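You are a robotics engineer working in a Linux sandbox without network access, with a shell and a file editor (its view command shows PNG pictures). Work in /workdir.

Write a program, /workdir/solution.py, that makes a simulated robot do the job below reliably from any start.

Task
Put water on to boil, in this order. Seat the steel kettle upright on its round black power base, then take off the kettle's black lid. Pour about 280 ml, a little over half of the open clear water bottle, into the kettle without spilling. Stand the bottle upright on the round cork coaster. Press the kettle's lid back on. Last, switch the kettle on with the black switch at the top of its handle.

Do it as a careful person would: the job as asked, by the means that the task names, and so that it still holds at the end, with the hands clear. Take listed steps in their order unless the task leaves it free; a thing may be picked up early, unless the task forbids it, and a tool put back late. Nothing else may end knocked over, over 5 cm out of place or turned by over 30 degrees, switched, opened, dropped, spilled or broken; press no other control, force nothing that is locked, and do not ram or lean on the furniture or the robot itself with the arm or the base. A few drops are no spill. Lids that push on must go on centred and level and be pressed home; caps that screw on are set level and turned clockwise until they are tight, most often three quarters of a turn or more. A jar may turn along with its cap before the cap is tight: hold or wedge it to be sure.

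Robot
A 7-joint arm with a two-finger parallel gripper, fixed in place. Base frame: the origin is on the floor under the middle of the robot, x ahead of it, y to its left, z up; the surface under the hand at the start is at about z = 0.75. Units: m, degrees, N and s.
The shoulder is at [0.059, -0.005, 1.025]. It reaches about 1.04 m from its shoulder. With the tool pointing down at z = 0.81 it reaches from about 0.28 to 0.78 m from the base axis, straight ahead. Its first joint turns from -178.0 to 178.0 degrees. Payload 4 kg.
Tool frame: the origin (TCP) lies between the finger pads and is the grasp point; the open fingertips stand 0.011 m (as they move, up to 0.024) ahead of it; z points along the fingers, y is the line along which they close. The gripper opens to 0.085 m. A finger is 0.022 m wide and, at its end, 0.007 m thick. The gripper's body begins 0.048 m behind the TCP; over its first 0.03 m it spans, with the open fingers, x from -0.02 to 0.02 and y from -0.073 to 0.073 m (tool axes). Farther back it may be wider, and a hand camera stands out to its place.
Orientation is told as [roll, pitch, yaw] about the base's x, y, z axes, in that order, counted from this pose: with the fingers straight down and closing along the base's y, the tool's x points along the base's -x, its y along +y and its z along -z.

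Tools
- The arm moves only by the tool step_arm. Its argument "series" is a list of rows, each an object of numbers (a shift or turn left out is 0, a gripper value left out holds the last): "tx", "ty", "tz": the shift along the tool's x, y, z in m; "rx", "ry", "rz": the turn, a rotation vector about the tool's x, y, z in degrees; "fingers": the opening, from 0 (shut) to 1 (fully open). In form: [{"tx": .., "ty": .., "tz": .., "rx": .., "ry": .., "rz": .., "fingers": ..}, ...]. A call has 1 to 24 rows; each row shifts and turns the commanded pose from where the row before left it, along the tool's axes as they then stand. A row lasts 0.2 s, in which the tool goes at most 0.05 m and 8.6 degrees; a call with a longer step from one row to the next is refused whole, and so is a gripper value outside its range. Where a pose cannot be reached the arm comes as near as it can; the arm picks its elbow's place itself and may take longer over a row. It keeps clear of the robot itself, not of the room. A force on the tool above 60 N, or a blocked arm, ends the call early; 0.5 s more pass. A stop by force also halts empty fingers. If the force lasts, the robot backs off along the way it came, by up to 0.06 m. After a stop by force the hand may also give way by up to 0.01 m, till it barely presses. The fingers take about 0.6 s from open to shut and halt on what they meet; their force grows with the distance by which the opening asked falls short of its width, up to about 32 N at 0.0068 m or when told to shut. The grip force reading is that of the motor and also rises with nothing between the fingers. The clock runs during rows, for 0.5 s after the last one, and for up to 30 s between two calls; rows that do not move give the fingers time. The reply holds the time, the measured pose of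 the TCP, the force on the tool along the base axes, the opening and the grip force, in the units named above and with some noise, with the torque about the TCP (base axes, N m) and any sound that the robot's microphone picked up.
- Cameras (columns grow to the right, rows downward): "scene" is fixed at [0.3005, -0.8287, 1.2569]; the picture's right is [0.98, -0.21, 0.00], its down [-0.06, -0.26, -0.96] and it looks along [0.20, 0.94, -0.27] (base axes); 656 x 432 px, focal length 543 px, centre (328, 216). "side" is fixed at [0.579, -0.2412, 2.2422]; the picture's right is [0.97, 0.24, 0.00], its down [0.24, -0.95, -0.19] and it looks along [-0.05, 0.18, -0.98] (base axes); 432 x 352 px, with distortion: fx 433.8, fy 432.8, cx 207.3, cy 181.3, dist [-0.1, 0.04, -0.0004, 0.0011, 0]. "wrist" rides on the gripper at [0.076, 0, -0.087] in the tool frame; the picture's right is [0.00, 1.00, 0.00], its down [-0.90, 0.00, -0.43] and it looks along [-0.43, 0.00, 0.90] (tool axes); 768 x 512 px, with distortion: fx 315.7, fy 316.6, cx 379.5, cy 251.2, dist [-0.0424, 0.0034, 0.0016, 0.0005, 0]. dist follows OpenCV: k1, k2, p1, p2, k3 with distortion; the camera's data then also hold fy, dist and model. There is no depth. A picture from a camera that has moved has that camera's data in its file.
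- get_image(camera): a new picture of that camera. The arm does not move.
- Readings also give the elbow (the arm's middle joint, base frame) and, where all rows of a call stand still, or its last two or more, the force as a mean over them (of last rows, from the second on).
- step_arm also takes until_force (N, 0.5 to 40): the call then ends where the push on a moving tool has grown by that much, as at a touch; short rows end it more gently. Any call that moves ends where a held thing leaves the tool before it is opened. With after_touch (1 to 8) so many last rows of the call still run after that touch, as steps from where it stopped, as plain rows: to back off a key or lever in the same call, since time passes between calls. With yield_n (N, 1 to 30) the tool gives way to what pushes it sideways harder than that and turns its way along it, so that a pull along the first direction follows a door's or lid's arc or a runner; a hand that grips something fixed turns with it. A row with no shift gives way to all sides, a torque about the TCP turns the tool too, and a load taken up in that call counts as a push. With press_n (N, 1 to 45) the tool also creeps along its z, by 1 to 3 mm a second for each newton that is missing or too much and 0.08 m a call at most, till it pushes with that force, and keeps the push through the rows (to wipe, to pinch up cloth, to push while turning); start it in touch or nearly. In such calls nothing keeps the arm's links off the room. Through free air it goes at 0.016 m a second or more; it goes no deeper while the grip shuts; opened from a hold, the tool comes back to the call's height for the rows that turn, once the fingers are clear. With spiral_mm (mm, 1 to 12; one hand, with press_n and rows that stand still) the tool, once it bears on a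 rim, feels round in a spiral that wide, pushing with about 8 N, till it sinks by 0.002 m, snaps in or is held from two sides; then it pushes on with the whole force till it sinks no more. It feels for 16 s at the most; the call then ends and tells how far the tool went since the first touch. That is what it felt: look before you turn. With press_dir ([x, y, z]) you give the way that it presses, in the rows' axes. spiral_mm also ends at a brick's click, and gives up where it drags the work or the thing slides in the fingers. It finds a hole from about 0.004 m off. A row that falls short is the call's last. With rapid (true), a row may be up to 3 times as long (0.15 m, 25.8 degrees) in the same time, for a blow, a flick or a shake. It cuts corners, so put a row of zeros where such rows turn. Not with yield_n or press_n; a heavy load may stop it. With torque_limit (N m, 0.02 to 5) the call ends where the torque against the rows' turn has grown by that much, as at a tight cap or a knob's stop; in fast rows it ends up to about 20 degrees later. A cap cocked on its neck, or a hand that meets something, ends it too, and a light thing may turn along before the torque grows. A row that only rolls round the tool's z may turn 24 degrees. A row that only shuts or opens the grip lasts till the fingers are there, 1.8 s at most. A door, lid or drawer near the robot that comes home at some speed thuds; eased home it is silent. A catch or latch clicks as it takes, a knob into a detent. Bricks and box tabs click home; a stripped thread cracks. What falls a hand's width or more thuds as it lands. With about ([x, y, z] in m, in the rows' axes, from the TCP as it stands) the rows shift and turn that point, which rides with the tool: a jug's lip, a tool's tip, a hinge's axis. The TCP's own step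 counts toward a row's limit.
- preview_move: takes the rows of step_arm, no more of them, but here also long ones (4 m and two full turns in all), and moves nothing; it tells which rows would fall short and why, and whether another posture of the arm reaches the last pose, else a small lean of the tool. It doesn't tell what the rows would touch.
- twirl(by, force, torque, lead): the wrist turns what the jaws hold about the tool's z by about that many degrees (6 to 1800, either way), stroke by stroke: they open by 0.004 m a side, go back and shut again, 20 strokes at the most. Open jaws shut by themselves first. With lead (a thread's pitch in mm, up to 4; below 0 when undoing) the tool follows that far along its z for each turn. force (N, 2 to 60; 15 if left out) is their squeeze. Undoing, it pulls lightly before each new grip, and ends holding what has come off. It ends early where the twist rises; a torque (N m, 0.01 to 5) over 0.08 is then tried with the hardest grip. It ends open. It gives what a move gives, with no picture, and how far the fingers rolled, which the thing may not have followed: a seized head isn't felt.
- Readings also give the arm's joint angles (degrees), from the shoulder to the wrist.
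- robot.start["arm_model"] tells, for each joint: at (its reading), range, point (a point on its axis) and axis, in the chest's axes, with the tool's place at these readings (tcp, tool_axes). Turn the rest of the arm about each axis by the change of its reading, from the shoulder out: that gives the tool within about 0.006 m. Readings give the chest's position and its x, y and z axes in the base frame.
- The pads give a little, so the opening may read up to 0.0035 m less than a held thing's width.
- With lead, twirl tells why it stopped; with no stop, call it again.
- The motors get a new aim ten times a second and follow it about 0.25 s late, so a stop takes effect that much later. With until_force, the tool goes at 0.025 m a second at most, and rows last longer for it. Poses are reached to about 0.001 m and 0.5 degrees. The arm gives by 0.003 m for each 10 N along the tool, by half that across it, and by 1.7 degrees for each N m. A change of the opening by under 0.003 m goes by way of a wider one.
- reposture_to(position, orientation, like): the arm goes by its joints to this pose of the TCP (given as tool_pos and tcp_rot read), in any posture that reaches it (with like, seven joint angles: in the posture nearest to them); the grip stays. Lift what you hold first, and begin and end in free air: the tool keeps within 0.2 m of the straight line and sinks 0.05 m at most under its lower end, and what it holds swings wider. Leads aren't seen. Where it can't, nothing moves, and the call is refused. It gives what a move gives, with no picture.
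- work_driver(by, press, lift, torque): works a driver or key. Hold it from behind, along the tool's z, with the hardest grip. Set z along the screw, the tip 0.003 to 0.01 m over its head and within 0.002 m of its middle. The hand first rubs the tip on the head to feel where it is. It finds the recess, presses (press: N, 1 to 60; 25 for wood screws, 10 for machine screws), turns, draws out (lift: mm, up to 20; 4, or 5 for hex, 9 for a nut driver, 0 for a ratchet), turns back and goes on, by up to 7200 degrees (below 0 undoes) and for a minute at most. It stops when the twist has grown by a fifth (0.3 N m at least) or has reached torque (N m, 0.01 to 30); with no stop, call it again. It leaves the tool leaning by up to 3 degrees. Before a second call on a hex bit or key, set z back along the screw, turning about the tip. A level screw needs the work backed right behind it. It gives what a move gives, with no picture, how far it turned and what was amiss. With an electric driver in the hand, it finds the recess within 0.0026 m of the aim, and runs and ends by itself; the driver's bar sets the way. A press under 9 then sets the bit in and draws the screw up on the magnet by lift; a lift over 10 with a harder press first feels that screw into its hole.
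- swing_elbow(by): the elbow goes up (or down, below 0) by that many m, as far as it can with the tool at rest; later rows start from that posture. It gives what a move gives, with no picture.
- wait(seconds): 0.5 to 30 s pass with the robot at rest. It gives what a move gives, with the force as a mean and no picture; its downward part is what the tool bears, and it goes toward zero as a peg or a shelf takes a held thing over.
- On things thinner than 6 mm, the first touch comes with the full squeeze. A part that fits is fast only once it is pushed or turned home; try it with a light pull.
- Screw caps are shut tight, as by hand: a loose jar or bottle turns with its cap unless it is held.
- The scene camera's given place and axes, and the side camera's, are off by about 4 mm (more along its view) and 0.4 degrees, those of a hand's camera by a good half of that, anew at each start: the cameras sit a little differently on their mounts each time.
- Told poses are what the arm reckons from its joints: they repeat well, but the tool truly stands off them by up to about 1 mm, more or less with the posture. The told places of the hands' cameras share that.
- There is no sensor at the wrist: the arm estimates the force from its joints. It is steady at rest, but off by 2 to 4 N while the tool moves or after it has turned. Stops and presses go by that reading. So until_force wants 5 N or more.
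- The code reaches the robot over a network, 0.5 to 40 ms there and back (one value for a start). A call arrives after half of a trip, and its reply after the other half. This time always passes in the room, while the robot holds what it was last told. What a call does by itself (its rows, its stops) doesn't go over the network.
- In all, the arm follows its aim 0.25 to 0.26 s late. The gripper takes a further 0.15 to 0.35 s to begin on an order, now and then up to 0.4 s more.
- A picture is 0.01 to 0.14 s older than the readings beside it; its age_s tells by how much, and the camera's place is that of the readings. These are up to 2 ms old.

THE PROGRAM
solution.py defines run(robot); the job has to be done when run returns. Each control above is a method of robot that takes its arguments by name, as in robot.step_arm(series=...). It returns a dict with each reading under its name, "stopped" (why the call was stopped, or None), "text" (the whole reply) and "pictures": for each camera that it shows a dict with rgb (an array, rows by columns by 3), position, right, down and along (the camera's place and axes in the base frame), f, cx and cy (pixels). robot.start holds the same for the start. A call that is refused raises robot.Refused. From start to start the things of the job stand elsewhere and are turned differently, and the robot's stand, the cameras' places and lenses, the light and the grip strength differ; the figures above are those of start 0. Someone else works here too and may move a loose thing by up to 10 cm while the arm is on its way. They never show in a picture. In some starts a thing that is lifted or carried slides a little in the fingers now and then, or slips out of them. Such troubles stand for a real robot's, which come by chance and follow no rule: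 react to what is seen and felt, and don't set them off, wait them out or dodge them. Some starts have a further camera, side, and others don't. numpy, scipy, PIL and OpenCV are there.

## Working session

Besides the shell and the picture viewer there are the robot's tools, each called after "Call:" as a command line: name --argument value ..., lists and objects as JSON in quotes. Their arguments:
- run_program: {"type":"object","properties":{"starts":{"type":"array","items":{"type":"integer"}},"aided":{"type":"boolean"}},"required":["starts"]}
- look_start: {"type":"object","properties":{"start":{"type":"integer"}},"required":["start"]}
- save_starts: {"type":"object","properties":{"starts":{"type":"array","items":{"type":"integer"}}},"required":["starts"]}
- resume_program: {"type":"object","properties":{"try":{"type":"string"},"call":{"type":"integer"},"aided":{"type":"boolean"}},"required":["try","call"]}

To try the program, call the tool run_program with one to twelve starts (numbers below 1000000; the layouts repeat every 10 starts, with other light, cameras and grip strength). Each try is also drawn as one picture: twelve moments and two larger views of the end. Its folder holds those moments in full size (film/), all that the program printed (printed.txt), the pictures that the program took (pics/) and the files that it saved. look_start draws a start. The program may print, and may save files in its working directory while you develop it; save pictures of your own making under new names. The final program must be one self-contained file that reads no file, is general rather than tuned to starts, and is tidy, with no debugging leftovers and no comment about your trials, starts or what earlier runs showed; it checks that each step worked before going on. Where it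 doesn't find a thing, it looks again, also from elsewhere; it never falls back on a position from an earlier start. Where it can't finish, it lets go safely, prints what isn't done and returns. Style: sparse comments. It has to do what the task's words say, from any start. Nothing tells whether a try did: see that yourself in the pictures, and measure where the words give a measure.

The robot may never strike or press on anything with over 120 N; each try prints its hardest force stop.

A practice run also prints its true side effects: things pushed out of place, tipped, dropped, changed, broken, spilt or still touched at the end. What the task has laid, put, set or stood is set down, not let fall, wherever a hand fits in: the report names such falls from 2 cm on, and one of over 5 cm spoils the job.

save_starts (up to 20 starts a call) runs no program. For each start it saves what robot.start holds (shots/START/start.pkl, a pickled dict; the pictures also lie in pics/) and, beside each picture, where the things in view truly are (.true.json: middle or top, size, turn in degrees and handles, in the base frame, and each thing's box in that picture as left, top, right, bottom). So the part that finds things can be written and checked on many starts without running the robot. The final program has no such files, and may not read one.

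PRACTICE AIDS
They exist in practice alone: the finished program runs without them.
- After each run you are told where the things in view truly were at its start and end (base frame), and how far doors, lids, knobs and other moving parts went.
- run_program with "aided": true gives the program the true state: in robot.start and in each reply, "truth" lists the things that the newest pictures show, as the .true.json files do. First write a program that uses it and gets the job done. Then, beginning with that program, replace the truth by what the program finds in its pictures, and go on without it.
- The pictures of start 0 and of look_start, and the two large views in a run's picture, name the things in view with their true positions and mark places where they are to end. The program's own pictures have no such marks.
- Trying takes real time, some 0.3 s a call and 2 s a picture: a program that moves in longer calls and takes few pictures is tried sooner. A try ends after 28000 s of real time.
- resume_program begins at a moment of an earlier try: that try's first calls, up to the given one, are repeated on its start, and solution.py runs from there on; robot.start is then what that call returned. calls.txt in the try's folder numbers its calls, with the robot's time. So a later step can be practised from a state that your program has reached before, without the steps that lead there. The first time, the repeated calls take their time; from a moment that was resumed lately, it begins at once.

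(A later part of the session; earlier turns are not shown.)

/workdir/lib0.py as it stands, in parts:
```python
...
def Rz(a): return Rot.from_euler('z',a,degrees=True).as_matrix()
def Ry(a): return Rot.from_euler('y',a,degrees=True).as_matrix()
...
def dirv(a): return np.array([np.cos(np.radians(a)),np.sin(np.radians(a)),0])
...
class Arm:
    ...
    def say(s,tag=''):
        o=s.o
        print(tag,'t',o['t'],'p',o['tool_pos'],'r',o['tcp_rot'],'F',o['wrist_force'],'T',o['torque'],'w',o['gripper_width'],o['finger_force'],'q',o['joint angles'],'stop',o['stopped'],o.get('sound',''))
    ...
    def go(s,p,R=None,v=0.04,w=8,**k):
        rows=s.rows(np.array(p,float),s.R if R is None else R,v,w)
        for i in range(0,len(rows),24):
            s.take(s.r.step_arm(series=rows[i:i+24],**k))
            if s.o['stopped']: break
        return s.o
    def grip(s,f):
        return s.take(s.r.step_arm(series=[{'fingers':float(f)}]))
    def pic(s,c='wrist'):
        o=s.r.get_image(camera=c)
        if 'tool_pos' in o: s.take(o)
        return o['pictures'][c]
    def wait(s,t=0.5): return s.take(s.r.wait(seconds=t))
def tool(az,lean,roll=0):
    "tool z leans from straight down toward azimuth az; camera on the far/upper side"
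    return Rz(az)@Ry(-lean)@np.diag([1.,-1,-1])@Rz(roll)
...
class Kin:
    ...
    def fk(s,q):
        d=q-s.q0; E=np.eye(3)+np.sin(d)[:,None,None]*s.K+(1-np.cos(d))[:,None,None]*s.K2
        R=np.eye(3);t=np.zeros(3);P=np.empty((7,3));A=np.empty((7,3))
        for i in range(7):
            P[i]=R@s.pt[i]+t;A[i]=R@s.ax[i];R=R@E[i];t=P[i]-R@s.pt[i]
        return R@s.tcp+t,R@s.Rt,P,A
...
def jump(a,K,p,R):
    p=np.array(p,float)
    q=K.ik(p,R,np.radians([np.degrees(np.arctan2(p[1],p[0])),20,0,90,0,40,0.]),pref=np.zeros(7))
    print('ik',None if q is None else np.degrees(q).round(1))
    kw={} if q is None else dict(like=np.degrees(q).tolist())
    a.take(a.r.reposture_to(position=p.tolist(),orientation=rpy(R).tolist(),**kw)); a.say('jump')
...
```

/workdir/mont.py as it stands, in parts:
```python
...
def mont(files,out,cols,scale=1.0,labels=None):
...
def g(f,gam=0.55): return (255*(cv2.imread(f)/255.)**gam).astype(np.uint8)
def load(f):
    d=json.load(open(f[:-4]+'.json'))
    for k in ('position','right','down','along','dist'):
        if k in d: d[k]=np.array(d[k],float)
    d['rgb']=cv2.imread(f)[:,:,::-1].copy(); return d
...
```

View /workdir/runs/004_start3/film.png

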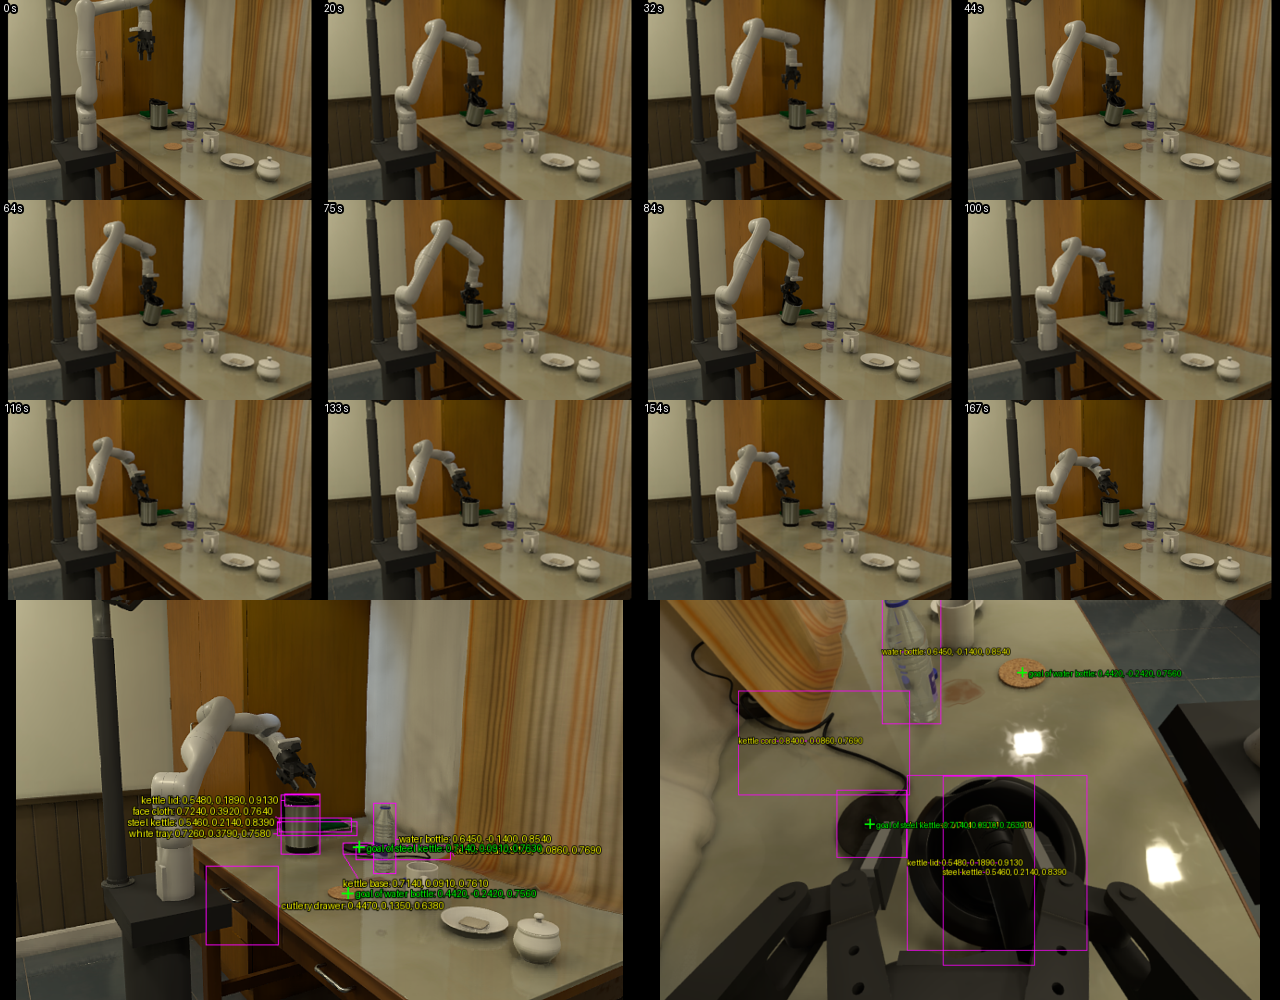

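```bash
cd /workdir; cat lib0.py > solution.py; cat >> solution.py <<'E'
def run(robot):
    a=Arm(robot);K=Kin(robot.start)
    y0=a.truth['steel kettle']['yaw']
    jump(a,K,[0.5,0.1,1.1],tool(0,35));a.pic()
    ex={149:[('A',45,0.097,0.105),('A',60,0.097,0.11),('A',75,0.097,0.11),('A',45,0.097,0.125),('A',35,0.097,0.12)],
        85:[('B',60,0.097,0.11),('B',45,0.097,0.10),('B',75,0.097,0.115),('B',40,0.096,0.09),('L',0,0,0.183)]}[y0]
    for kind,phi,r,z in ex:
        k=a.truth['steel kettle']; yaw=k['yaw']; c=np.array(k['centre'])-0.025*dirv(yaw); c[2]=0.75
        R=tool(yaw-90 if kind=='B' else yaw+180,phi); p=c+r*dirv(yaw)+Z*z
        op=0.5 if kind=='B' else 0.6
        if kind=='L': a.go(a.p+Z*0.12);a.go(a.p,R)
        a.go(p-0.07*R[:,2]+Z*(0.03 if kind!='L' else 0),R);a.grip(op)
        a.go(p-0.05*R[:,2],R)
        a.go(p,R,v=0.015,until_force=12);a.say();a.wait();F0=np.array(a.o['wrist_force']);T0=np.array(a.o['torque'])
        a.grip(0);w=a.o['gripper_width'],a.o['finger_force']
        a.go(p+Z*0.04,R,v=0.008);a.go(p+Z*0.04+[0.03,0,0],R,v=0.02);a.go(p+Z*0.04,R,v=0.02);a.wait(3);dF=a.o['wrist_force']-F0;dT=a.o['torque']-T0
        a.pic('side');a.pic();k=a.truth['steel kettle']
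        print(kind,phi,r,z,'w',w,a.o['gripper_width'],dF.round(1),dT.round(2),k['centre'],k['yaw'],k['tilt'],k['foot_top_z'],a.truth['kettle switch']['now'],(a.p-p).round(4),a.truth.get('kettle lid',{}).get('foot_top_z'))
        a.go(p,R,v=0.005,until_force=15);a.say();a.grip(op);a.go(p-0.07*R[:,2],R);a.pic('side')
    print(' '*1500+'.')
E
```

```text
(no output)
```

Call:
run_program --starts '[8,4]' --aided true

```text
start 8: the program ran to its end; ended at 111 s after 82 calls; force stops 0; side effects: none; picture: runs/005_start8/film.png
truly, at the start (base frame, m): steel kettle middle [0.616, 0.09, 0.839], turned 149.0 degrees; kettle base top [0.806, -0.034, 0.763], turned 10.0 degrees; water bottle middle [0.541, -0.118, 0.854], turned -108.0 degrees; coaster top [0.353, -0.279, 0.756], turned 153.0 degrees; kettle switch middle [0.56, 0.124, 0.93], turned to 0.0 degrees (shut 0.0, open 14.0); kettle lid middle [0.638, 0.077, 0.912], turned 149.0 degrees
truly, at the end (base frame, m): steel kettle middle [0.598, 0.107, 0.839], turned 159.0 degrees; kettle base top [0.806, -0.034, 0.763], turned 10.0 degrees; water bottle middle [0.541, -0.118, 0.854], turned -108.0 degrees; coaster top [0.353, -0.279, 0.756], turned 153.0 degrees; kettle switch middle [0.536, 0.131, 0.93], turned to 0.0 degrees (shut 0.0, open 14.0); kettle lid middle [0.621, 0.098, 0.912], turned 159.0 degrees; cutlery drawer middle [0.397, 0.135, 0.638], slid to 0.0 (shut 0.0, open 0.31); white tray middle [0.676, 0.379, 0.758], turned -88.0 degrees; face cloth middle [0.674, 0.392, 0.764], its own corners [[0.539, 0.346, 0.773], [0.541, 0.437, 0.773], [0.803, 0.436, 0.77], [0.8, 0.344, 0.767]], 36% lying open; kettle base middle [0.806, -0.034, 0.761], turned 87.0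 degrees; bottle cap middle [0.59, -0.26, 0.757], turned -90.0 degrees
truly, parts that move: kettle switch turns from 0 (shut) to 14 (open) degrees: 0 at the start, 0 to 0 on the way, 0 at the end; cutlery drawer slides from 0 (shut) to 310 (open) mm: 0 at the start, 0 to 0 on the way, 0 at the end
0.5457, 0.1297, 0.8743] r [-0.1, 44.8, 158.1] F [-0.8, -0.4, -0.3] T [-0.06, -0.2, 0.11] w 0.0508 0.0 q [76.1, 44.5, 58.4, 125.0, 52.9, 0.1, -110.9] stop None 
A 45 0.097 0.125 w (0.0316, 30.2) 0.0328 [ 0.1  0.6 -1.7] [ 0.03 -0.21 -0.01] [0.591, 0.11, 0.86] 159.0 18 [0.748, 0.972] -0.0 [0.0009 0.0001 0.0398] [0.878, 0.964]
 t 88.9 p [0.5448, 0.13, 0.8783] r [-0.3, 46.1, 157.5] F [-1.0, 1.3, 6.3] T [-0.33, -0.38, -0.04] w 0.0316 27.3 q [78.2, 45.8, 60.6, 125.4, 49.8, -0.5, -109.4] stop None 
 t 96.7 p [0.533, 0.1318, 0.8704] r [0.2, 35.0, 159.1] F [-0.1, 0.3, -0.5] T [0.0, 0.1, 0.02] w 0.0516 0.1 q [59.2, 32.4, 37.2, 121.1, 40.5, 12.1, -89.7] stop None 
A 35 0.097 0.12 w (0.0316, 30.2) 0.0308 [-0.1 -1.  -1.2] [-0.02 -0.37 -0.07] [0.584, 0.111, 0.858] 159.0 17 [0.749, 0.968] -0.0 [0.0011 0.0007 0.0393] [0.88, 0.962]
 t 108.7 p [0.5342, 0.134, 0.8746] r [-0.3, 36.2, 159.0] F [-2.8, 2.6, 8.0] T [-0.31, -0.65, -0.01] w 0.0308 30.6 q [62.2, 32.9, 40.6, 121.7, 40.2, 10.6, -90.1] stop None 
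                                                                                                                                                                                                                                                                                                                                                                                                                                                                                                                                                                                                                                                                                                                                                                                                                                                                                                                                                                                                                                                                                                                                                                                                                                                                                                                                                                                                                                                                                                                                                            .

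start 4: the program ran to its end; ended at 115 s after 84 calls; force stops 0; side effects: none; picture: runs/005_start4/film.png
truly, at the start (base frame, m): steel kettle middle [0.644, 0.242, 0.839], turned 85.0 degrees; kettle base top [0.668, -0.015, 0.763], turned -20.0 degrees; water bottle middle [0.649, -0.271, 0.854], turned 173.0 degrees; coaster top [0.298, -0.078, 0.756], turned -96.0 degrees; kettle switch middle [0.65, 0.308, 0.93], turned to 0.0 degrees (shut 0.0, open 14.0); mug middle [0.515, -0.3, 0.797], turned -125.0 degrees; bottle cap middle [0.59, -0.16, 0.757], turned -90.0 degrees; coaster middle [0.298, -0.078, 0.753], turned -96.0 degrees
truly, at the end (base frame, m): steel kettle middle [0.676, 0.231, 0.839], turned 85.0 degrees; kettle base top [0.668, -0.015, 0.763], turned -20.0 degrees; water bottle middle [0.649, -0.271, 0.854], turned 173.0 degrees; coaster top [0.298, -0.078, 0.756], turned -96.0 degrees; kettle switch middle [0.681, 0.296, 0.93], turned to -0.0 degrees (shut 0.0, open 14.0); kettle lid middle [0.674, 0.205, 0.913], turned 86.0 degrees; kettle base middle [0.668, -0.015, 0.761], turned 57.0 degrees; kettle cord middle [0.856, 0.02, 0.76]; white tray middle [0.676, 0.479, 0.758], turned -87.0 degrees; face cloth middle [0.674, 0.493, 0.764], its own corners [[0.539, 0.446, 0.773], [0.541, 0.537, 0.773], [0.803, 0.536, 0.77], [0.8, 0.444, 0.767]], 36% lying open; bottle cap middle [0.59, -0.16, 0.757], turned -90.0 degrees
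truly, parts that move: kettle switch turns from 0 (shut) to 14 (open) degrees: 0 at the start, 0 to 0 on the way, -0 at the end
6.0 p [0.6741, 0.3063, 0.8396] r [0.1, 39.9, 173.1] F [-0.4, 2.0, 0.2] T [-0.28, 0.07, -0.37] w 0.0424 0.1 q [26.9, 50.5, -19.8, 87.2, 80.1, 41.4, -106.2] stop None 
B 40 0.096 0.09 w (0.0169, 26.7) 0.0151 [ 0.4 -0.9 -5.1] [ 0.41 -0.22  0.23] [0.675, 0.234, 0.869] 83.0 7 [0.769, 0.968] -0.0 [-0.0008  0.0005  0.0403] [0.905, 0.971]
 t 88.6 p [0.6737, 0.3072, 0.8438] r [2.4, 40.3, 174.9] F [-1.0, 3.3, 4.8] T [-0.72, 0.19, -0.28] w 0.0161 27.0 q [27.1, 50.8, -20.8, 86.3, 79.8, 43.9, -104.3] stop None 
 t 101.1 p [0.6744, 0.2066, 0.9323] r [0.1, 0.1, 86.1] F [-0.2, -1.3, 0.5] T [0.21, -0.05, -0.13] w 0.0507 0.0 q [9.7, 55.7, -28.2, 42.7, 23.0, 85.5, -122.3] stop None 
L 0 0 0.183 w (0.026, 26.7) 0.026 [0.6 0.3 0.3] [-0.18  0.17  0.06] [0.676, 0.231, 0.839] 85.0 0 [0.75, 0.928] -0.0 [-0.0001  0.0004  0.0397] [0.925, 0.977]
 t 113.0 p [0.6747, 0.2057, 0.9342] r [0.0, 0.0, 86.1] F [-0.2, 0.7, 2.0] T [0.19, -0.02, -0.04] w 0.026 26.4 q [9.5, 55.6, -28.5, 42.7, 23.2, 85.6, -122.3] stop None 
                                                                                                                                                                                                                                                                                                                                                                                                                                                                                                                                                                                                                                                                                                                                                                                                                                                                                                                                                                                                                                                                                                                                                                                                                                                                                                                         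                                                                                                                                                                                                                                   .
```

```bash
cd /workdir; head -n -1 runs/00[56]*/printed.txt
```

```text
==> runs/005_start4/printed.txt <==
ik [ 20.1  -2.7  -0.5 109.6  17.8  41.2 -30.7]
jump t 6.6 p [0.5003, 0.1002, 1.0998] r [-0.2, 35.0, 179.8] F [0.5, 0.3, 3.2] T [-0.17, 0.54, 0.15] w 0.0853 0.0 q [13.0, -2.5, -7.2, 109.5, 17.0, 41.0, -30.1] stop None 
 t 14.7 p [0.6503, 0.3136, 0.8599] r [0.1, 59.6, 174.6] F [-1.2, 1.4, 1.1] T [-0.03, -0.05, -0.03] w 0.0429 0.1 q [43.5, 50.3, -4.1, 101.9, 110.0, 48.4, -148.0] stop None 
B 60 0.097 0.11 w (0.0164, 26.7) 0.0148 [ 1.4 -0.9 -5.1] [0.58 0.01 0.09] [0.651, 0.241, 0.873] 84.0 5 [0.776, 0.97] 0.0 [ 0.     -0.      0.0404] [0.911, 0.974]
 t 26.3 p [0.6495, 0.3153, 0.8649] r [3.7, 60.4, 178.4] F [0.4, 3.0, 5.1] T [-0.78, 0.1, 0.02] w 0.0151 27.0 q [44.3, 50.2, -3.6, 101.9, 109.5, 49.2, -146.1] stop None 
 t 35.1 p [0.6578, 0.3116, 0.8512] r [0.2, 45.1, 174.1] F [-0.3, 1.6, 2.2] T [-0.14, -0.03, -0.11] w 0.0424 0.0 q [36.0, 47.4, -8.7, 93.3, 85.7, 37.1, -118.2] stop None 
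B 45 0.097 0.1 w (0.0164, 27.0) 0.0151 [-0.7 -0.7 -5.3] [0.55 0.11 0.22] [0.661, 0.241, 0.869] 82.0 6 [0.771, 0.968] -0.0 [0.0007 0.0008 0.0402] [0.906, 0.971]
 t 46.6 p [0.6576, 0.3132, 0.8542] r [2.3, 45.5, 175.5] F [0.3, 2.4, 4.1] T [-0.82, 0.04, 0.01] w 0.0156 27.5 q [37.2, 47.6, -7.9, 92.5, 83.9, 38.4, -116.1] stop None 
 t 55.3 p [0.6686, 0.3093, 0.8641] r [0.2, 74.8, 173.0] F [-1.0, 0.9, 1.2] T [0.07, 0.27, -0.15] w 0.0429 0.0 q [47.2, 59.1, -1.0, 101.2, 118.8, 65.0, -161.7] stop None 
B 75 0.097 0.115 w (0.0164, 26.8) 0.0151 [ 1.1 -2.4 -3.6] [0.41 0.17 0.26] [0.666, 0.238, 0.874] 83.0 5 [0.777, 0.97] -0.0 [0.0006 0.0005 0.0406] [0.913, 0.975]
 t 67.2 p [0.6697, 0.3104, 0.8686] r [5.6, 75.4, 178.1] F [0.6, 3.3, 1.7] T [-0.5, -0.21, -0.15] w 0.0156 26.7 q [47.6, 59.1, -0.8, 100.6, 118.1, 65.5, -159.8] stop None 
 t 76.0 p [0.6741, 0.3063, 0.8396] r [0.1, 39.9, 173.1] F [-0.4, 2.0, 0.2] T [-0.28, 0.07, -0.37] w 0.0424 0.1 q [26.9, 50.5, -19.8, 87.2, 80.1, 41.4, -106.2] stop None 
B 40 0.096 0.09 w (0.0169, 26.7) 0.0151 [ 0.4 -0.9 -5.1] [ 0.41 -0.22  0.23] [0.675, 0.234, 0.869] 83.0 7 [0.769, 0.968] -0.0 [-0.0008  0.0005  0.0403] [0.905, 0.971]
 t 88.6 p [0.6737, 0.3072, 0.8438] r [2.4, 40.3, 174.9] F [-1.0, 3.3, 4.8] T [-0.72, 0.19, -0.28] w 0.0161 27.0 q [27.1, 50.8, -20.8, 86.3, 79.8, 43.9, -104.3] stop None 
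 t 101.1 p [0.6744, 0.2066, 0.9323] r [0.1, 0.1, 86.1] F [-0.2, -1.3, 0.5] T [0.21, -0.05, -0.13] w 0.0507 0.0 q [9.7, 55.7, -28.2, 42.7, 23.0, 85.5, -122.3] stop None 
L 0 0 0.183 w (0.026, 26.7) 0.026 [0.6 0.3 0.3] [-0.18  0.17  0.06] [0.676, 0.231, 0.839] 85.0 0 [0.75, 0.928] -0.0 [-0.0001  0.0004  0.0397] [0.925, 0.977]
 t 113.0 p [0.6747, 0.2057, 0.9342] r [0.0, 0.0, 86.1] F [-0.2, 0.7, 2.0] T [0.19, -0.02, -0.04] w 0.026 26.4 q [9.5, 55.6, -28.5, 42.7, 23.2, 85.6, -122.3] stop None 

==> runs/005_start8/printed.txt <==
ik [ 20.1  -2.7  -0.5 109.6  17.8  41.2 -30.7]
jump t 6.8 p [0.4998, 0.1004, 1.1] r [0.1, 35.0, -179.9] F [-0.6, -1.3, -2.6] T [0.01, 0.04, -0.26] w 0.0853 0.0 q [14.2, -2.5, -6.2, 109.5, 17.4, 41.2, -30.3] stop None 
 t 14.2 p [0.5551, 0.1264, 0.8553] r [0.1, 45.1, 148.9] F [-0.8, 0.2, 0.3] T [0.02, -0.02, 0.11] w 0.0512 0.0 q [55.1, 39.2, 24.5, 117.8, 75.1, 27.4, -138.3] stop None 
A 45 0.097 0.105 w (0.026, 31.7) 0.0264 [ 0.6 -0.4 -3.1] [ 0.16 -0.05 -0.01] [0.605, 0.097, 0.859] 150.0 17 [0.749, 0.968] -0.0 [-0.0002  0.0008  0.0405] [0.88, 0.962]
 t 26.5 p [0.5536, 0.1275, 0.8584] r [0.0, 46.2, 149.0] F [-2.7, 1.9, 6.2] T [-0.38, -0.43, -0.02] w 0.026 32.5 q [56.7, 39.4, 25.6, 118.4, 76.5, 27.6, -140.3] stop None 
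 t 35.2 p [0.5487, 0.1289, 0.8604] r [0.5, 59.8, 150.4] F [0.9, 0.4, 0.5] T [-0.01, -0.09, -0.1] w 0.0516 0.1 q [63.6, 47.2, 25.3, 122.6, 93.2, 39.7, -166.5] stop None 
A 60 0.097 0.11 w (0.0276, 32.1) 0.0288 [ 1.8 -0.8 -3.9] [ 0.02 -0.14 -0.01] [0.6, 0.102, 0.859] 153.0 17 [0.748, 0.969] -0.0 [0.0004 0.0005 0.0397] [0.879, 0.963]
 t 47.1 p [0.5475, 0.1287, 0.8608] r [-0.3, 60.1, 149.7] F [-2.6, -0.6, 4.3] T [0.29, -0.08, 0.05] w 0.0272 31.3 q [64.1, 47.3, 25.8, 123.0, 93.9, 39.6, -167.8] stop None 
 t 57.0 p [0.5431, 0.1305, 0.8606] r [-1.2, 75.1, 158.1] F [-0.4, -0.4, -0.7] T [-0.18, -0.06, 0.05] w 0.0516 0.1 q [99.3, 98.2, 79.6, 132.0, 32.4, -18.1, -133.8] stop None 
A 75 0.097 0.11 w (0.0268, 33.4) 0.0268 [ 1.4  0.1 -2.2] [ 0.04 -0.04 -0.03] [0.6, 0.107, 0.859] 159.0 17 [0.749, 0.969] -0.0 [0.0003 0.0001 0.0403] [0.879, 0.963]
 t 69.2 p [0.5436, 0.13, 0.8603] r [0.0, 75.1, 159.1] F [-2.3, 1.1, 0.9] T [0.12, -0.09, 0.02] w 0.0268 32.5 q [99.3, 98.3, 79.6, 131.9, 33.3, -17.9, -134.4] stop None 
 t 77.2 p [0.5457, 0.1297, 0.8743] r [-0.1, 44.8, 158.1] F [-0.8, -0.4, -0.3] T [-0.06, -0.2, 0.11] w 0.0508 0.0 q [76.1, 44.5, 58.4, 125.0, 52.9, 0.1, -110.9] stop None 
A 45 0.097 0.125 w (0.0316, 30.2) 0.0328 [ 0.1  0.6 -1.7] [ 0.03 -0.21 -0.01] [0.591, 0.11, 0.86] 159.0 18 [0.748, 0.972] -0.0 [0.0009 0.0001 0.0398] [0.878, 0.964]
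 t 88.9 p [0.5448, 0.13, 0.8783] r [-0.3, 46.1, 157.5] F [-1.0, 1.3, 6.3] T [-0.33, -0.38, -0.04] w 0.0316 27.3 q [78.2, 45.8, 60.6, 125.4, 49.8, -0.5, -109.4] stop None 
 t 96.7 p [0.533, 0.1318, 0.8704] r [0.2, 35.0, 159.1] F [-0.1, 0.3, -0.5] T [0.0, 0.1, 0.02] w 0.0516 0.1 q [59.2, 32.4, 37.2, 121.1, 40.5, 12.1, -89.7] stop None 
A 35 0.097 0.12 w (0.0316, 30.2) 0.0308 [-0.1 -1.  -1.2] [-0.02 -0.37 -0.07] [0.584, 0.111, 0.858] 159.0 17 [0.749, 0.968] -0.0 [0.0011 0.0007 0.0393] [0.88, 0.962]
 t 108.7 p [0.5342, 0.134, 0.8746] r [-0.3, 36.2, 159.0] F [-2.8, 2.6, 8.0] T [-0.31, -0.65, -0.01] w 0.0308 30.6 q [62.2, 32.9, 40.6, 121.7, 40.2, 10.6, -90.1] stop None 
```

```bash
cd /workdir; python3 -c "
from mont import *
fs=sorted(glob.glob('runs/005_start4/pics/*wrist.png'))[2:]
mont([g(fs[i]) for i in (0,1,2,4)],'v/a.png',2,0.9)
"
```

```text
(no output)
```

View /workdir/v/a.png

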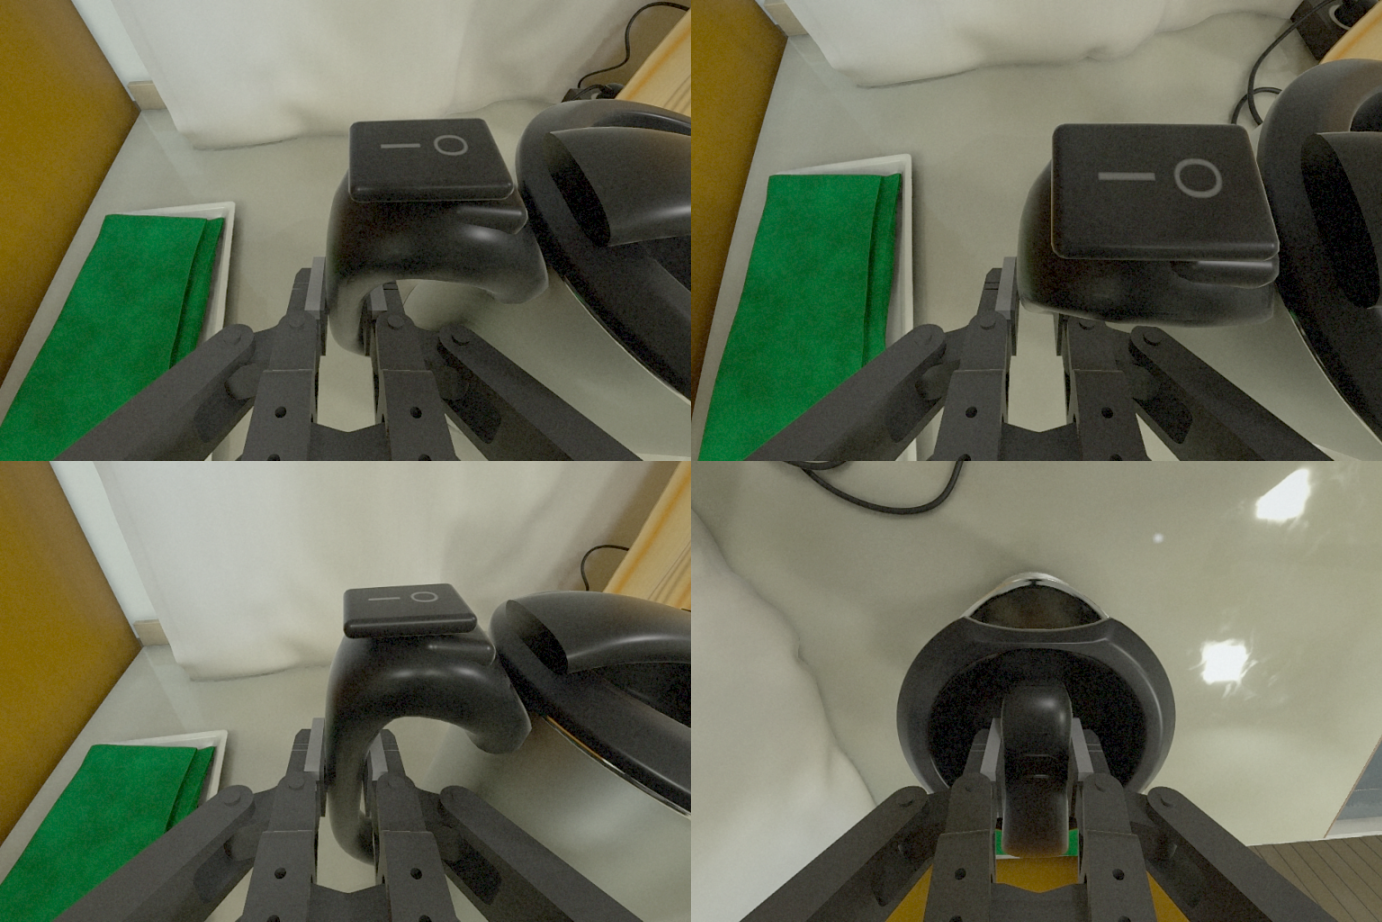

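```bash
cd /workdir; cat > t1.py <<'E'
from lib0 import *
import re
st=pickle.load(open('shots/4/start.pkl','rb'));K=Kin(st)
def qs(f):
    return [np.radians(eval(m)) for m in re.findall(r' q (\[.*?\])',open(f).read())]
def track(q,p1,R1,W,n=40):
    p0,Ra,_,_=K.fk(q);rv=Rot.from_matrix(R1@Ra.T).as_rotvec()
    for i in range(1,n+1):
        p=p0+(p1-p0)*i/n;R=Rot.from_rotvec(rv*i/n).as_matrix()@Ra
        for it in range(4):
            pc,Rc,P,A=K.fk(q);e=np.r_[p-pc,0.3*Rot.from_matrix(R@Rc.T).as_rotvec()]
            J=np.vstack([np.cross(A,pc-P).T,0.3*A.T])
            q=np.clip(q+(W[:,None]*J.T)@np.linalg.solve((J*W)@J.T+1e-4*np.eye(6),e),K.lim[:,0],K.lim[:,1])
    return q
for f in ['runs/003_start4/printed.txt','runs/002_start4/printed.txt']:
    Q=qs(f)
    for a,b in zip(Q,Q[1:]):
        p,R,P,_=K.fk(b);q=track(a,p,R,np.ones(7))
        print(np.degrees(b).round(0),np.degrees(q).round(0),P[3].round(2),K.fk(q)[2][3].round(2))
E
python3 t1.py
```

```text
[  26.   32.  -53.  124.  100.   88. -141.] [  28.   31.  -51.  124.  100.   87. -141.] [0.26 0.09 1.38] [0.25 0.09 1.39]
[  42.   71.  -29.  123.  121.  118. -175.] [  42.   70.  -28.  123.  121.  117. -175.] [0.36 0.26 1.17] [0.36 0.26 1.17]
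[  42.   71.  -28.  122.  122.  117. -175.] [  42.   71.  -28.  122.  121.  117. -175.] [0.36 0.26 1.16] [0.36 0.26 1.16]
[  27.   39.  -47.  125.  109.   89. -147.] [  27.   40.  -48.  125.  109.   89. -147.] [0.3  0.11 1.35] [0.3  0.11 1.35]
[   3.   37.  -55.  104.   88.   60. -106.] [   3.   37.  -55.  104.   88.   60. -106.] [0.31 0.   1.36] [0.31 0.   1.36]
[ -3.  44. -61.  85.  64.  66. -76.] [ -3.  45. -62.  85.  65.  67. -76.] [ 0.35 -0.02  1.33] [ 0.35 -0.02  1.33]
[  -6.   32.  -35.  133.  102.   83. -156.] [  -6.   32.  -35.  133.  102.   83. -156.] [ 0.28 -0.03  1.38] [ 0.28 -0.03  1.38]
[  -9.   70.  -30.  128.  125.  118. -176.] [  -9.   70.  -30.  128.  125.  117. -175.] [ 0.45 -0.07  1.17] [ 0.45 -0.07  1.17]
[  40.   66.   97.   40.  -79.  113. -176.] [  40.   65.   92.   40.  -75.  111. -175.] [0.37 0.24 1.19] [0.36 0.24 1.2 ]
[  40.   69.  107.   42.  -88.  117. -175.] [  40.   67.   99.   42.  -81.  114. -175.] [0.37 0.24 1.17] [0.37 0.24 1.18]
[  41.   68.  108.   43.  -86.  118. -174.] [  41.   67.  105.   43.  -84.  117. -174.] [0.36 0.25 1.18] [0.36 0.25 1.18]
[  64.   59.  101.   75.  -62.  106. -162.] [  62.   68.  114.   75.  -73.  117. -158.] [0.23 0.32 1.23] [0.26 0.34 1.18]
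[  82.   75.  103.  112.  -85.   75. -146.] [  82.   75.  103.  112.  -85.   75. -146.] [0.13 0.4  1.13] [0.13 0.4  1.13]
[  64.   58.  101.   72.  -61.  108. -164.] [  64.   58.  101.   72.  -61.  109. -164.] [0.23 0.32 1.24] [0.23 0.32 1.24]
[  53.   64.  112.   70.  -71.  118. -175.] [  54.   61.  107.   70.  -67.  114. -175.] [0.3 0.3 1.2] [0.29 0.29 1.22]
[  53.   65.  112.   70.  -71.  117. -176.] [  53.   65.  112.   70.  -71.  117. -175.] [0.3 0.3 1.2] [0.3 0.3 1.2]
[  53.   65.  112.   70.  -71.  117. -176.] [  53.   65.  112.   70.  -71.  117. -175.] [0.3 0.3 1.2] [0.3 0.3 1.2]
[ -13.   60.   78.   24.  -66.  112. -141.] [ -12.   63.   91.   24.  -79.  115. -141.] [ 0.42 -0.09  1.23] [ 0.43 -0.09  1.21]
[   4.   47.   80.   70.  -46.   96. -115.] [   5.   51.   88.   70.  -53.  101. -111.] [0.37 0.01 1.31] [0.39 0.02 1.28]
[  3.  44.  68. 105. -74.  63. -85.] [  4.  45.  70. 105. -75.  65. -85.] [0.36 0.01 1.32] [0.36 0.01 1.32]
```

```bash
cd /workdir; cat >> lib0.py <<'E'
def true_kettle(T):
    A=[(0.025,0,0.089),(0.098,0,0.105),(0.101,0,0.181),(0.077,0,0.179),(0.091,0,0.180)]
    k=T['steel kettle'];s=T['kettle switch']
    B=[k['centre'],k['handles'][0],s['handles'][0],s['pivot'],s['centre']]
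    A=np.array(A);B=np.array(B)
    R=Rot.align_vectors(np.vstack([B-B.mean(0),0.1*np.array(s['axis'])]),np.vstack([A-A.mean(0),[0,0.1,0]]))[0].as_matrix()
    return B.mean(0)-R@A.mean(0),R
def kp(a):
    p,R=true_kettle(a.truth);return f"K {p.round(4)} {Rot.from_matrix(R).as_euler('xyz',degrees=True).round(1)} base {a.truth['kettle baseT']['top']}"
E
cat lib0.py > solution.py; cat >> solution.py <<'E'
def extra(a):
    std={'stopped','text','t','tool_pos','tcp_rot','wrist_force','torque','gripper_width','finger_force','joint angles','elbow','chest position','chest axes','truth','pictures',"joints allow a turn about the tool's z of"}
    return {k:v for k,v in a.o.items() if k not in std}
def run(robot):
    a=Arm(robot);K=Kin(robot.start)
    jump(a,K,[0.5,0.1,1.1],tool(0,35));a.pic()
    for off in [(0,0.004),(0.004,0),(0.008,0),(0,-0.008),(0,0)]:
        c,Rk=true_kettle(a.truth);yaw=a.truth['steel kettle']['yaw']
        R=Rk@Ry(2)@tool(-90,60);p=c+Rk@[0.0965,-0.003,0.11]
        a.go(p-0.07*R[:,2],R);a.grip(0.5)
        a.go(p,R,v=0.015);a.grip(0)
        R=Rz(85)@Ry(-3)@tool(-90,60)
        a.go(p+Z*0.05,R,v=0.008);a.pic('side');print('lift',kp(a))
        c,Rk=true_kettle(a.truth)
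        b=np.array(a.truth['kettle baseT']['top'])
        a.go(a.p+b+[*off,0.02]-c,R,v=0.02);a.pic('side');print(off,'over',kp(a))
        p=a.p.copy()
        for d in (0.01,0.014,0.018,0.022,0.026,0.030):
            a.go(p-Z*d,R,v=0.004);a.pic('side');print('  ',d,kp(a),a.o['wrist_force'],a.o['torque'],extra(a))
        a.grip(0.5);a.go(a.p-0.07*R[:,2],R);a.pic('side');print('rel',kp(a))
    print(' '*1500+'.')
E
```

```text
(no output)
```

Call:
run_program --starts '[4]' --aided true

```text
start 4: the program ran to its end; ended at 96 s after 117 calls; force stops 0; side effects: kettle is still touched; picture: runs/006_start4/film.png
truly, at the start (base frame, m): steel kettle middle [0.644, 0.242, 0.839], turned 85.0 degrees; kettle base top [0.668, -0.015, 0.763], turned -20.0 degrees; water bottle middle [0.649, -0.271, 0.854], turned 173.0 degrees; coaster top [0.298, -0.078, 0.756], turned -96.0 degrees; kettle switch middle [0.65, 0.308, 0.93], turned to 0.0 degrees (shut 0.0, open 14.0); mug middle [0.515, -0.3, 0.797], turned -125.0 degrees; bottle cap middle [0.59, -0.16, 0.757], turned -90.0 degrees; coaster middle [0.298, -0.078, 0.753], turned -96.0 degrees
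truly, at the end (base frame, m): steel kettle middle [0.658, 0.001, 0.853], turned 102.0 degrees; water bottle middle [0.649, -0.271, 0.854], turned 173.0 degrees; coaster top [0.298, -0.078, 0.756], turned -96.0 degrees; kettle switch middle [0.644, 0.065, 0.944], turned to 0.0 degrees (shut 0.0, open 14.0); kettle lid middle [0.663, -0.024, 0.925], turned 102.0 degrees; kettle base middle [0.667, -0.018, 0.761], turned 58.0 degrees; bottle cap middle [0.59, -0.16, 0.757], turned -90.0 degrees; kettle cord middle [0.855, 0.019, 0.76]; coaster middle [0.298, -0.078, 0.753], turned -96.0 degrees; mug middle [0.515, -0.3, 0.797], turned -125.0 degrees; socket lead middle [0.975, -0.127, 0.865]; white tray middle [0.676, 0.479, 0.758], turned -87.0 degrees
truly, parts that move: kettle switch turns from 0 (shut) to 14 (open) degrees: 0 at the start, 0 to 0 on the way, 0 at the end
[0.668, -0.018, 0.763]
lift K [ 0.6798 -0.0474  0.8137] [  1.1 -10.   83.6] base [0.668, -0.018, 0.763]
(0, 0) over K [ 0.6666 -0.0214  0.7855] [ 1.2 -8.1 83.5] base [0.668, -0.018, 0.763]
   0.01 K [ 0.6679 -0.0222  0.775 ] [ 1.  -8.1 83.6] base [0.668, -0.018, 0.763] [0.7, 0.9, -2.5] [0.34, 0.67, -0.02] {}
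   0.014 K [ 0.6661 -0.0208  0.772 ] [ 1.1 -8.1 83.4] base [0.668, -0.018, 0.763] [0.9, 1.7, -1.0] [0.22, 0.75, -0.21] {}
   0.018 K [ 0.6674 -0.0223  0.7693] [ 0.5 -7.8 83.1] base [0.668, -0.018, 0.763] [0.6, 1.5, 0.8] [-0.24, 0.46, -0.02] {}
   0.022 K [ 0.6665 -0.0229  0.7687] [ 1.1 -6.9 83.6] base [0.668, -0.018, 0.764] [1.4, 3.3, 6.2] [-0.58, 0.41, 0.0] {}
   0.026 K [ 0.6673 -0.0249  0.7674] [ 1.1 -5.9 83.6] base [0.668, -0.018, 0.764] [0.6, 5.0, 10.6] [-0.92, 0.49, -0.05] {}
   0.03 K [ 0.6672 -0.0246  0.7665] [ 1.1 -4.7 83.6] base [0.668, -0.018, 0.763] [1.0, 7.9, 17.9] [-0.82, 0.54, 0.02] {}
rel K [ 0.6629 -0.0226  0.7633] [ -0.2  -0.5 101.6] base [0.667, -0.018, 0.764]
                                                                                                                                                                                                                                                                                                                                                                                                                                                                                                                                                                                                                                                                                                                                                                                                                                                                                                                                                                                                                                                                                                                                                                                                                                                                                                                                                                                                                                                                                                                                                            .
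```

```bash
cd /workdir; head -n -1 runs/006*/printed.txt
```

```text
ik [ 20.1  -2.7  -0.5 109.6  17.8  41.2 -30.7]
jump t 6.6 p [0.5, 0.0998, 1.1001] r [-0.1, 35.1, 179.9] F [0.4, 0.4, 3.2] T [-0.19, 0.51, 0.13] w 0.0853 0.0 q [13.0, -2.6, -7.2, 109.5, 17.2, 41.0, -30.1] stop None 
lift K [0.6497 0.2344 0.7837] [ 1.2 -9.7 81.8] base [0.668, -0.015, 0.763]
(0, 0.004) over K [ 0.6684 -0.0143  0.7837] [ 0.6 -8.6 81.8] base [0.668, -0.015, 0.763]
   0.01 K [ 0.6708 -0.0131  0.7741] [ 0.2 -9.1 82.4] base [0.668, -0.015, 0.763] [0.8, 1.0, -1.2] [0.31, 0.73, 0.17] {}
   0.014 K [ 0.6684 -0.0148  0.7707] [ 0.6 -8.4 81.8] base [0.668, -0.015, 0.763] [0.0, 0.8, 0.0] [0.2, 0.81, 0.07] {}
   0.018 K [ 0.6684 -0.0148  0.7697] [ 0.4 -7.6 81.9] base [0.668, -0.015, 0.764] [0.1, 2.9, 5.6] [-0.44, 0.63, 0.1] {}
   0.022 K [ 0.6689 -0.0179  0.7678] [ 0.6 -6.1 82.5] base [0.668, -0.015, 0.764] [-1.0, 3.1, 9.3] [-0.87, 0.58, 0.1] {}
   0.026 K [ 0.6675 -0.0217  0.7666] [ 1.6 -4.3 82.9] base [0.668, -0.015, 0.763] [0.0, 3.2, 12.9] [-0.83, 1.11, 0.09] {}
   0.03 K [ 0.6673 -0.0211  0.766 ] [ 1.6 -3.6 82.9] base [0.668, -0.015, 0.763] [-0.2, 5.8, 16.0] [-0.83, 0.91, 0.04] {}
rel K [ 0.6634 -0.019   0.763 ] [-0.   0.  91.3] base [0.667, -0.016, 0.763]
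lift K [ 0.6627 -0.0017  0.7978] [ 1.2 -9.4 81.8] base [0.667, -0.016, 0.763]
(0.004, 0) over K [ 0.6716 -0.0172  0.7827] [ 0.6 -9.2 81.3] base [0.667, -0.016, 0.763]
   0.01 K [ 0.6715 -0.0189  0.7728] [ 0.6 -8.7 81.3] base [0.667, -0.016, 0.763] [0.8, 1.7, -1.5] [0.24, 0.7, -0.06] {}
   0.014 K [ 0.6718 -0.0179  0.7702] [ 0.7 -8.8 81.7] base [0.667, -0.016, 0.763] [0.4, 0.7, -0.9] [0.09, 0.69, 0.01] {}
   0.018 K [ 0.6721 -0.0193  0.7693] [ 0.1 -7.8 81.3] base [0.667, -0.016, 0.764] [0.4, 2.9, 4.8] [-0.3, 0.73, -0.01] {}
   0.022 K [ 0.672  -0.0218  0.7682] [ 0.6 -6.9 81.3] base [0.667, -0.016, 0.763] [1.2, 4.0, 11.3] [-0.8, 0.77, -0.03] {}
   0.026 K [ 0.6713 -0.0213  0.7667] [ 1.6 -5.4 82.4] base [0.667, -0.016, 0.763] [0.5, 5.9, 15.1] [-0.78, 0.57, 0.06] {}
   0.03 K [ 0.6702 -0.0213  0.7662] [ 2.4 -4.  82.8] base [0.667, -0.016, 0.763] [1.1, 11.5, 20.8] [-0.71, 0.57, 0.11] {}
rel K [ 0.6627 -0.0208  0.7634] [ -0.   -0.4 101.5] base [0.667, -0.017, 0.764]
lift K [ 0.6483 -0.0052  0.7976] [  1.  -10.5  83.5] base [0.667, -0.017, 0.763]
(0.008, 0) over K [ 0.6749 -0.0192  0.7844] [ 0.7 -9.3 83.5] base [0.667, -0.017, 0.763]
   0.01 K [ 0.676  -0.02    0.7751] [ 0.4 -8.9 83.6] base [0.667, -0.017, 0.763] [-0.3, 0.5, -1.8] [0.39, 0.79, -0.07] {}
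   0.014 K [ 0.6737 -0.0204  0.7717] [ 0.7 -8.7 83.6] base [0.667, -0.017, 0.763] [-0.7, 0.0, -2.3] [0.22, 0.68, 0.03] {}
   0.018 K [ 0.6748 -0.0209  0.77  ] [ 0.5 -8.2 83.6] base [0.667, -0.017, 0.764] [0.5, 1.3, 3.0] [-0.08, 0.87, 0.13] {}
   0.022 K [ 0.6746 -0.0217  0.7684] [ 0.5 -7.1 83.6] base [0.667, -0.017, 0.764] [0.5, 3.7, 7.4] [-0.48, 0.82, 0.04] {}
   0.026 K [ 0.6737 -0.0227  0.7682] [ 1.8 -6.3 84. ] base [0.668, -0.017, 0.763] [-0.6, 5.3, 13.3] [-0.8, 0.77, -0.01] {}
   0.03 K [ 0.6738 -0.0224  0.7671] [ 2.2 -5.2 84.1] base [0.668, -0.017, 0.763] [0.4, 10.9, 18.0] [-0.88, 0.6, -0.05] {}
rel K [ 0.6633 -0.0212  0.7639] [-1.000e-01 -1.500e+00  1.034e+02] base [0.667, -0.017, 0.763]
lift K [ 0.6511 -0.0083  0.7976] [  0.7 -10.5  83.5] base [0.668, -0.018, 0.763]
(0, -0.008) over K [ 0.6682 -0.029   0.784 ] [ 0.3 -9.4 83.6] base [0.668, -0.018, 0.763]
   0.01 K [ 0.6688 -0.0291  0.7747] [ 0.1 -8.9 83.6] base [0.668, -0.018, 0.763] [0.2, -0.2, -1.5] [0.26, 0.83, 0.04] {}
   0.014 K [ 0.6689 -0.0303  0.7706] [ 0.  -9.4 83.6] base [0.668, -0.018, 0.763] [0.2, 0.3, -2.3] [0.26, 0.8, 0.06] {}
   0.018 K [ 0.6688 -0.0297  0.7698] [-0.  -8.4 83.6] base [0.668, -0.018, 0.763] [0.6, -0.2, 3.8] [-0.14, 0.63, 0.24] {}
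   0.022 K [ 0.6686 -0.0299  0.7694] [ 0.7 -7.5 83.6] base [0.668, -0.018, 0.763] [0.4, 3.4, 11.8] [-0.36, 0.64, 0.22] {}
   0.026 K [ 0.6675 -0.0306  0.7697] [ 1.1 -6.5 83.6] base [0.668, -0.018, 0.763] [1.1, 7.4, 21.1] [-0.58, 0.57, 0.24] {}
   0.03 K [ 0.6672 -0.0428  0.7703] [ 0.  -3.2 82.6] base [0.668, -0.018, 0.763] [2.4, 4.7, 18.7] [-0.67, 0.56, 0.02] {}
rel K [ 0.6671 -0.0428  0.768 ] [  2.8 -10.4  81.6] base [0.668, -0.018, 0.763]
lift K [ 0.6798 -0.0474  0.8137] [  1.1 -10.   83.6] base [0.668, -0.018, 0.763]
(0, 0) over K [ 0.6666 -0.0214  0.7855] [ 1.2 -8.1 83.5] base [0.668, -0.018, 0.763]
   0.01 K [ 0.6679 -0.0222  0.775 ] [ 1.  -8.1 83.6] base [0.668, -0.018, 0.763] [0.7, 0.9, -2.5] [0.34, 0.67, -0.02] {}
   0.014 K [ 0.6661 -0.0208  0.772 ] [ 1.1 -8.1 83.4] base [0.668, -0.018, 0.763] [0.9, 1.7, -1.0] [0.22, 0.75, -0.21] {}
   0.018 K [ 0.6674 -0.0223  0.7693] [ 0.5 -7.8 83.1] base [0.668, -0.018, 0.763] [0.6, 1.5, 0.8] [-0.24, 0.46, -0.02] {}
   0.022 K [ 0.6665 -0.0229  0.7687] [ 1.1 -6.9 83.6] base [0.668, -0.018, 0.764] [1.4, 3.3, 6.2] [-0.58, 0.41, 0.0] {}
   0.026 K [ 0.6673 -0.0249  0.7674] [ 1.1 -5.9 83.6] base [0.668, -0.018, 0.764] [0.6, 5.0, 10.6] [-0.92, 0.49, -0.05] {}
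   0.03 K [ 0.6672 -0.0246  0.7665] [ 1.1 -4.7 83.6] base [0.668, -0.018, 0.763] [1.0, 7.9, 17.9] [-0.82, 0.54, 0.02] {}
rel K [ 0.6629 -0.0226  0.7633] [ -0.2  -0.5 101.6] base [0.667, -0.018, 0.764]
```

```bash
cd /workdir; cat >> lib0.py <<'E'
def extra(a):
    std={'stopped','text','t','tool_pos','tcp_rot','wrist_force','torque','gripper_width','finger_force','joint angles','elbow','chest position','chest axes','truth','pictures',"joints allow a turn about the tool's z of"}
    return {k:v for k,v in a.o.items() if k not in std}
def lp(a):
    l=a.truth['kettle lid'];return f"L {l['centre']} {l['yaw']} {l['tilt']} {l['foot_top_z']} "+str({k:v for k,v in l.items() if k not in ('name','centre','size','yaw','tilt','foot_top_z','handles','box')})
E
cat lib0.py > solution.py; cat >> solution.py <<'E'
def run(robot):
    a=Arm(robot);K=Kin(robot.start)
    jump(a,K,[0.5,0.1,1.1],tool(0,35));a.pic()
    c,Rk=true_kettle(a.truth)
    R=Rk@Ry(2)@tool(-90,60);p=c+Rk@[0.0965,-0.003,0.105]
    a.go(p+Rk@[0,0.07,0.02],R);a.grip(0.45);a.go(p+Rk@[0,0.05,0],R)
    a.go(p,R,v=0.015);a.grip(0);a.pic('side');print('grip',kp(a))
    R=Rz(85)@Ry(6)@tool(-90,60)
    a.go(p+Z*0.04,R,v=0.008);a.pic('side');print('lift',kp(a))
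    R=Rz(125)@Ry(6)@tool(-90,60)
    b=np.array(a.truth['kettle baseT']['top'])
    a.go(b+0.097*dirv(125)+Z*0.135,R,v=0.02);a.pic('side')
    c,Rk=true_kettle(a.truth)
    a.go(a.p+b+[0,0,0.02]-c,R,v=0.02);a.pic('side');print('over',kp(a))
    a.go(a.p-Z*0.03,R,v=0.002,until_force=8);a.pic('side');print('down',kp(a),a.o['wrist_force'],a.o['stopped'],extra(a))
    a.grip(0.45);a.go(a.p+0.06*dirv(215),R);a.pic('side');print('rel',kp(a),lp(a))
    a.go(a.p+Z*0.14)
    l=a.truth['kettle lid'];R=tool(l['yaw']+180,15);p=np.array(l['handles'][0])+Z*0.006
    a.go(p+Z*0.06,R);a.grip(0.55);a.go(p,R,v=0.015);a.grip(0);a.pic('side');print('grip',lp(a),extra(a))
    for d in (0.001,0.002,0.003,0.004,0.006,0.008,0.012,0.02,0.04):
        a.go(p+Z*d,R,v=0.004);a.pic('side');print('  up',d,a.p[2],kp(a)[:26],lp(a),a.o['wrist_force'],extra(a))
    for d in (0.012,0.006,0.004,0.002,0.001,0,-0.001,-0.002,-0.003,-0.004,-0.006,-0.008,-0.010):
        a.go(p+Z*d,R,v=0.004);a.pic('side');print('  dn',d,a.p[2],kp(a)[:26],lp(a),a.o['wrist_force'],extra(a))
    a.grip(0.55);a.go(p+Z*0.05,R);a.pic('side');print('rel',kp(a),lp(a))
    a.grip(0)
    s=np.array(a.truth['kettle switch']['handles'][0]);p=s-0.024*R[:,2]
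    a.go(p+Z*0.03,R)
    for d in (0.008,0.004,0.002,0,-0.002,-0.004,-0.006,-0.008,-0.01,0.02):
        a.go(p+Z*d,R,v=0.004);a.pic('side');print('  sw',d,a.p[2],kp(a)[:50],a.truth['kettle switch']['now'],a.o['wrist_force'],extra(a))
    a.wait(3);a.grip(1);a.go(p+Z*0.05,R);a.pic();print(a.truth['kettle switch'],lp(a))
    print('\n'*1500)
E
```

```text
(no output)
```

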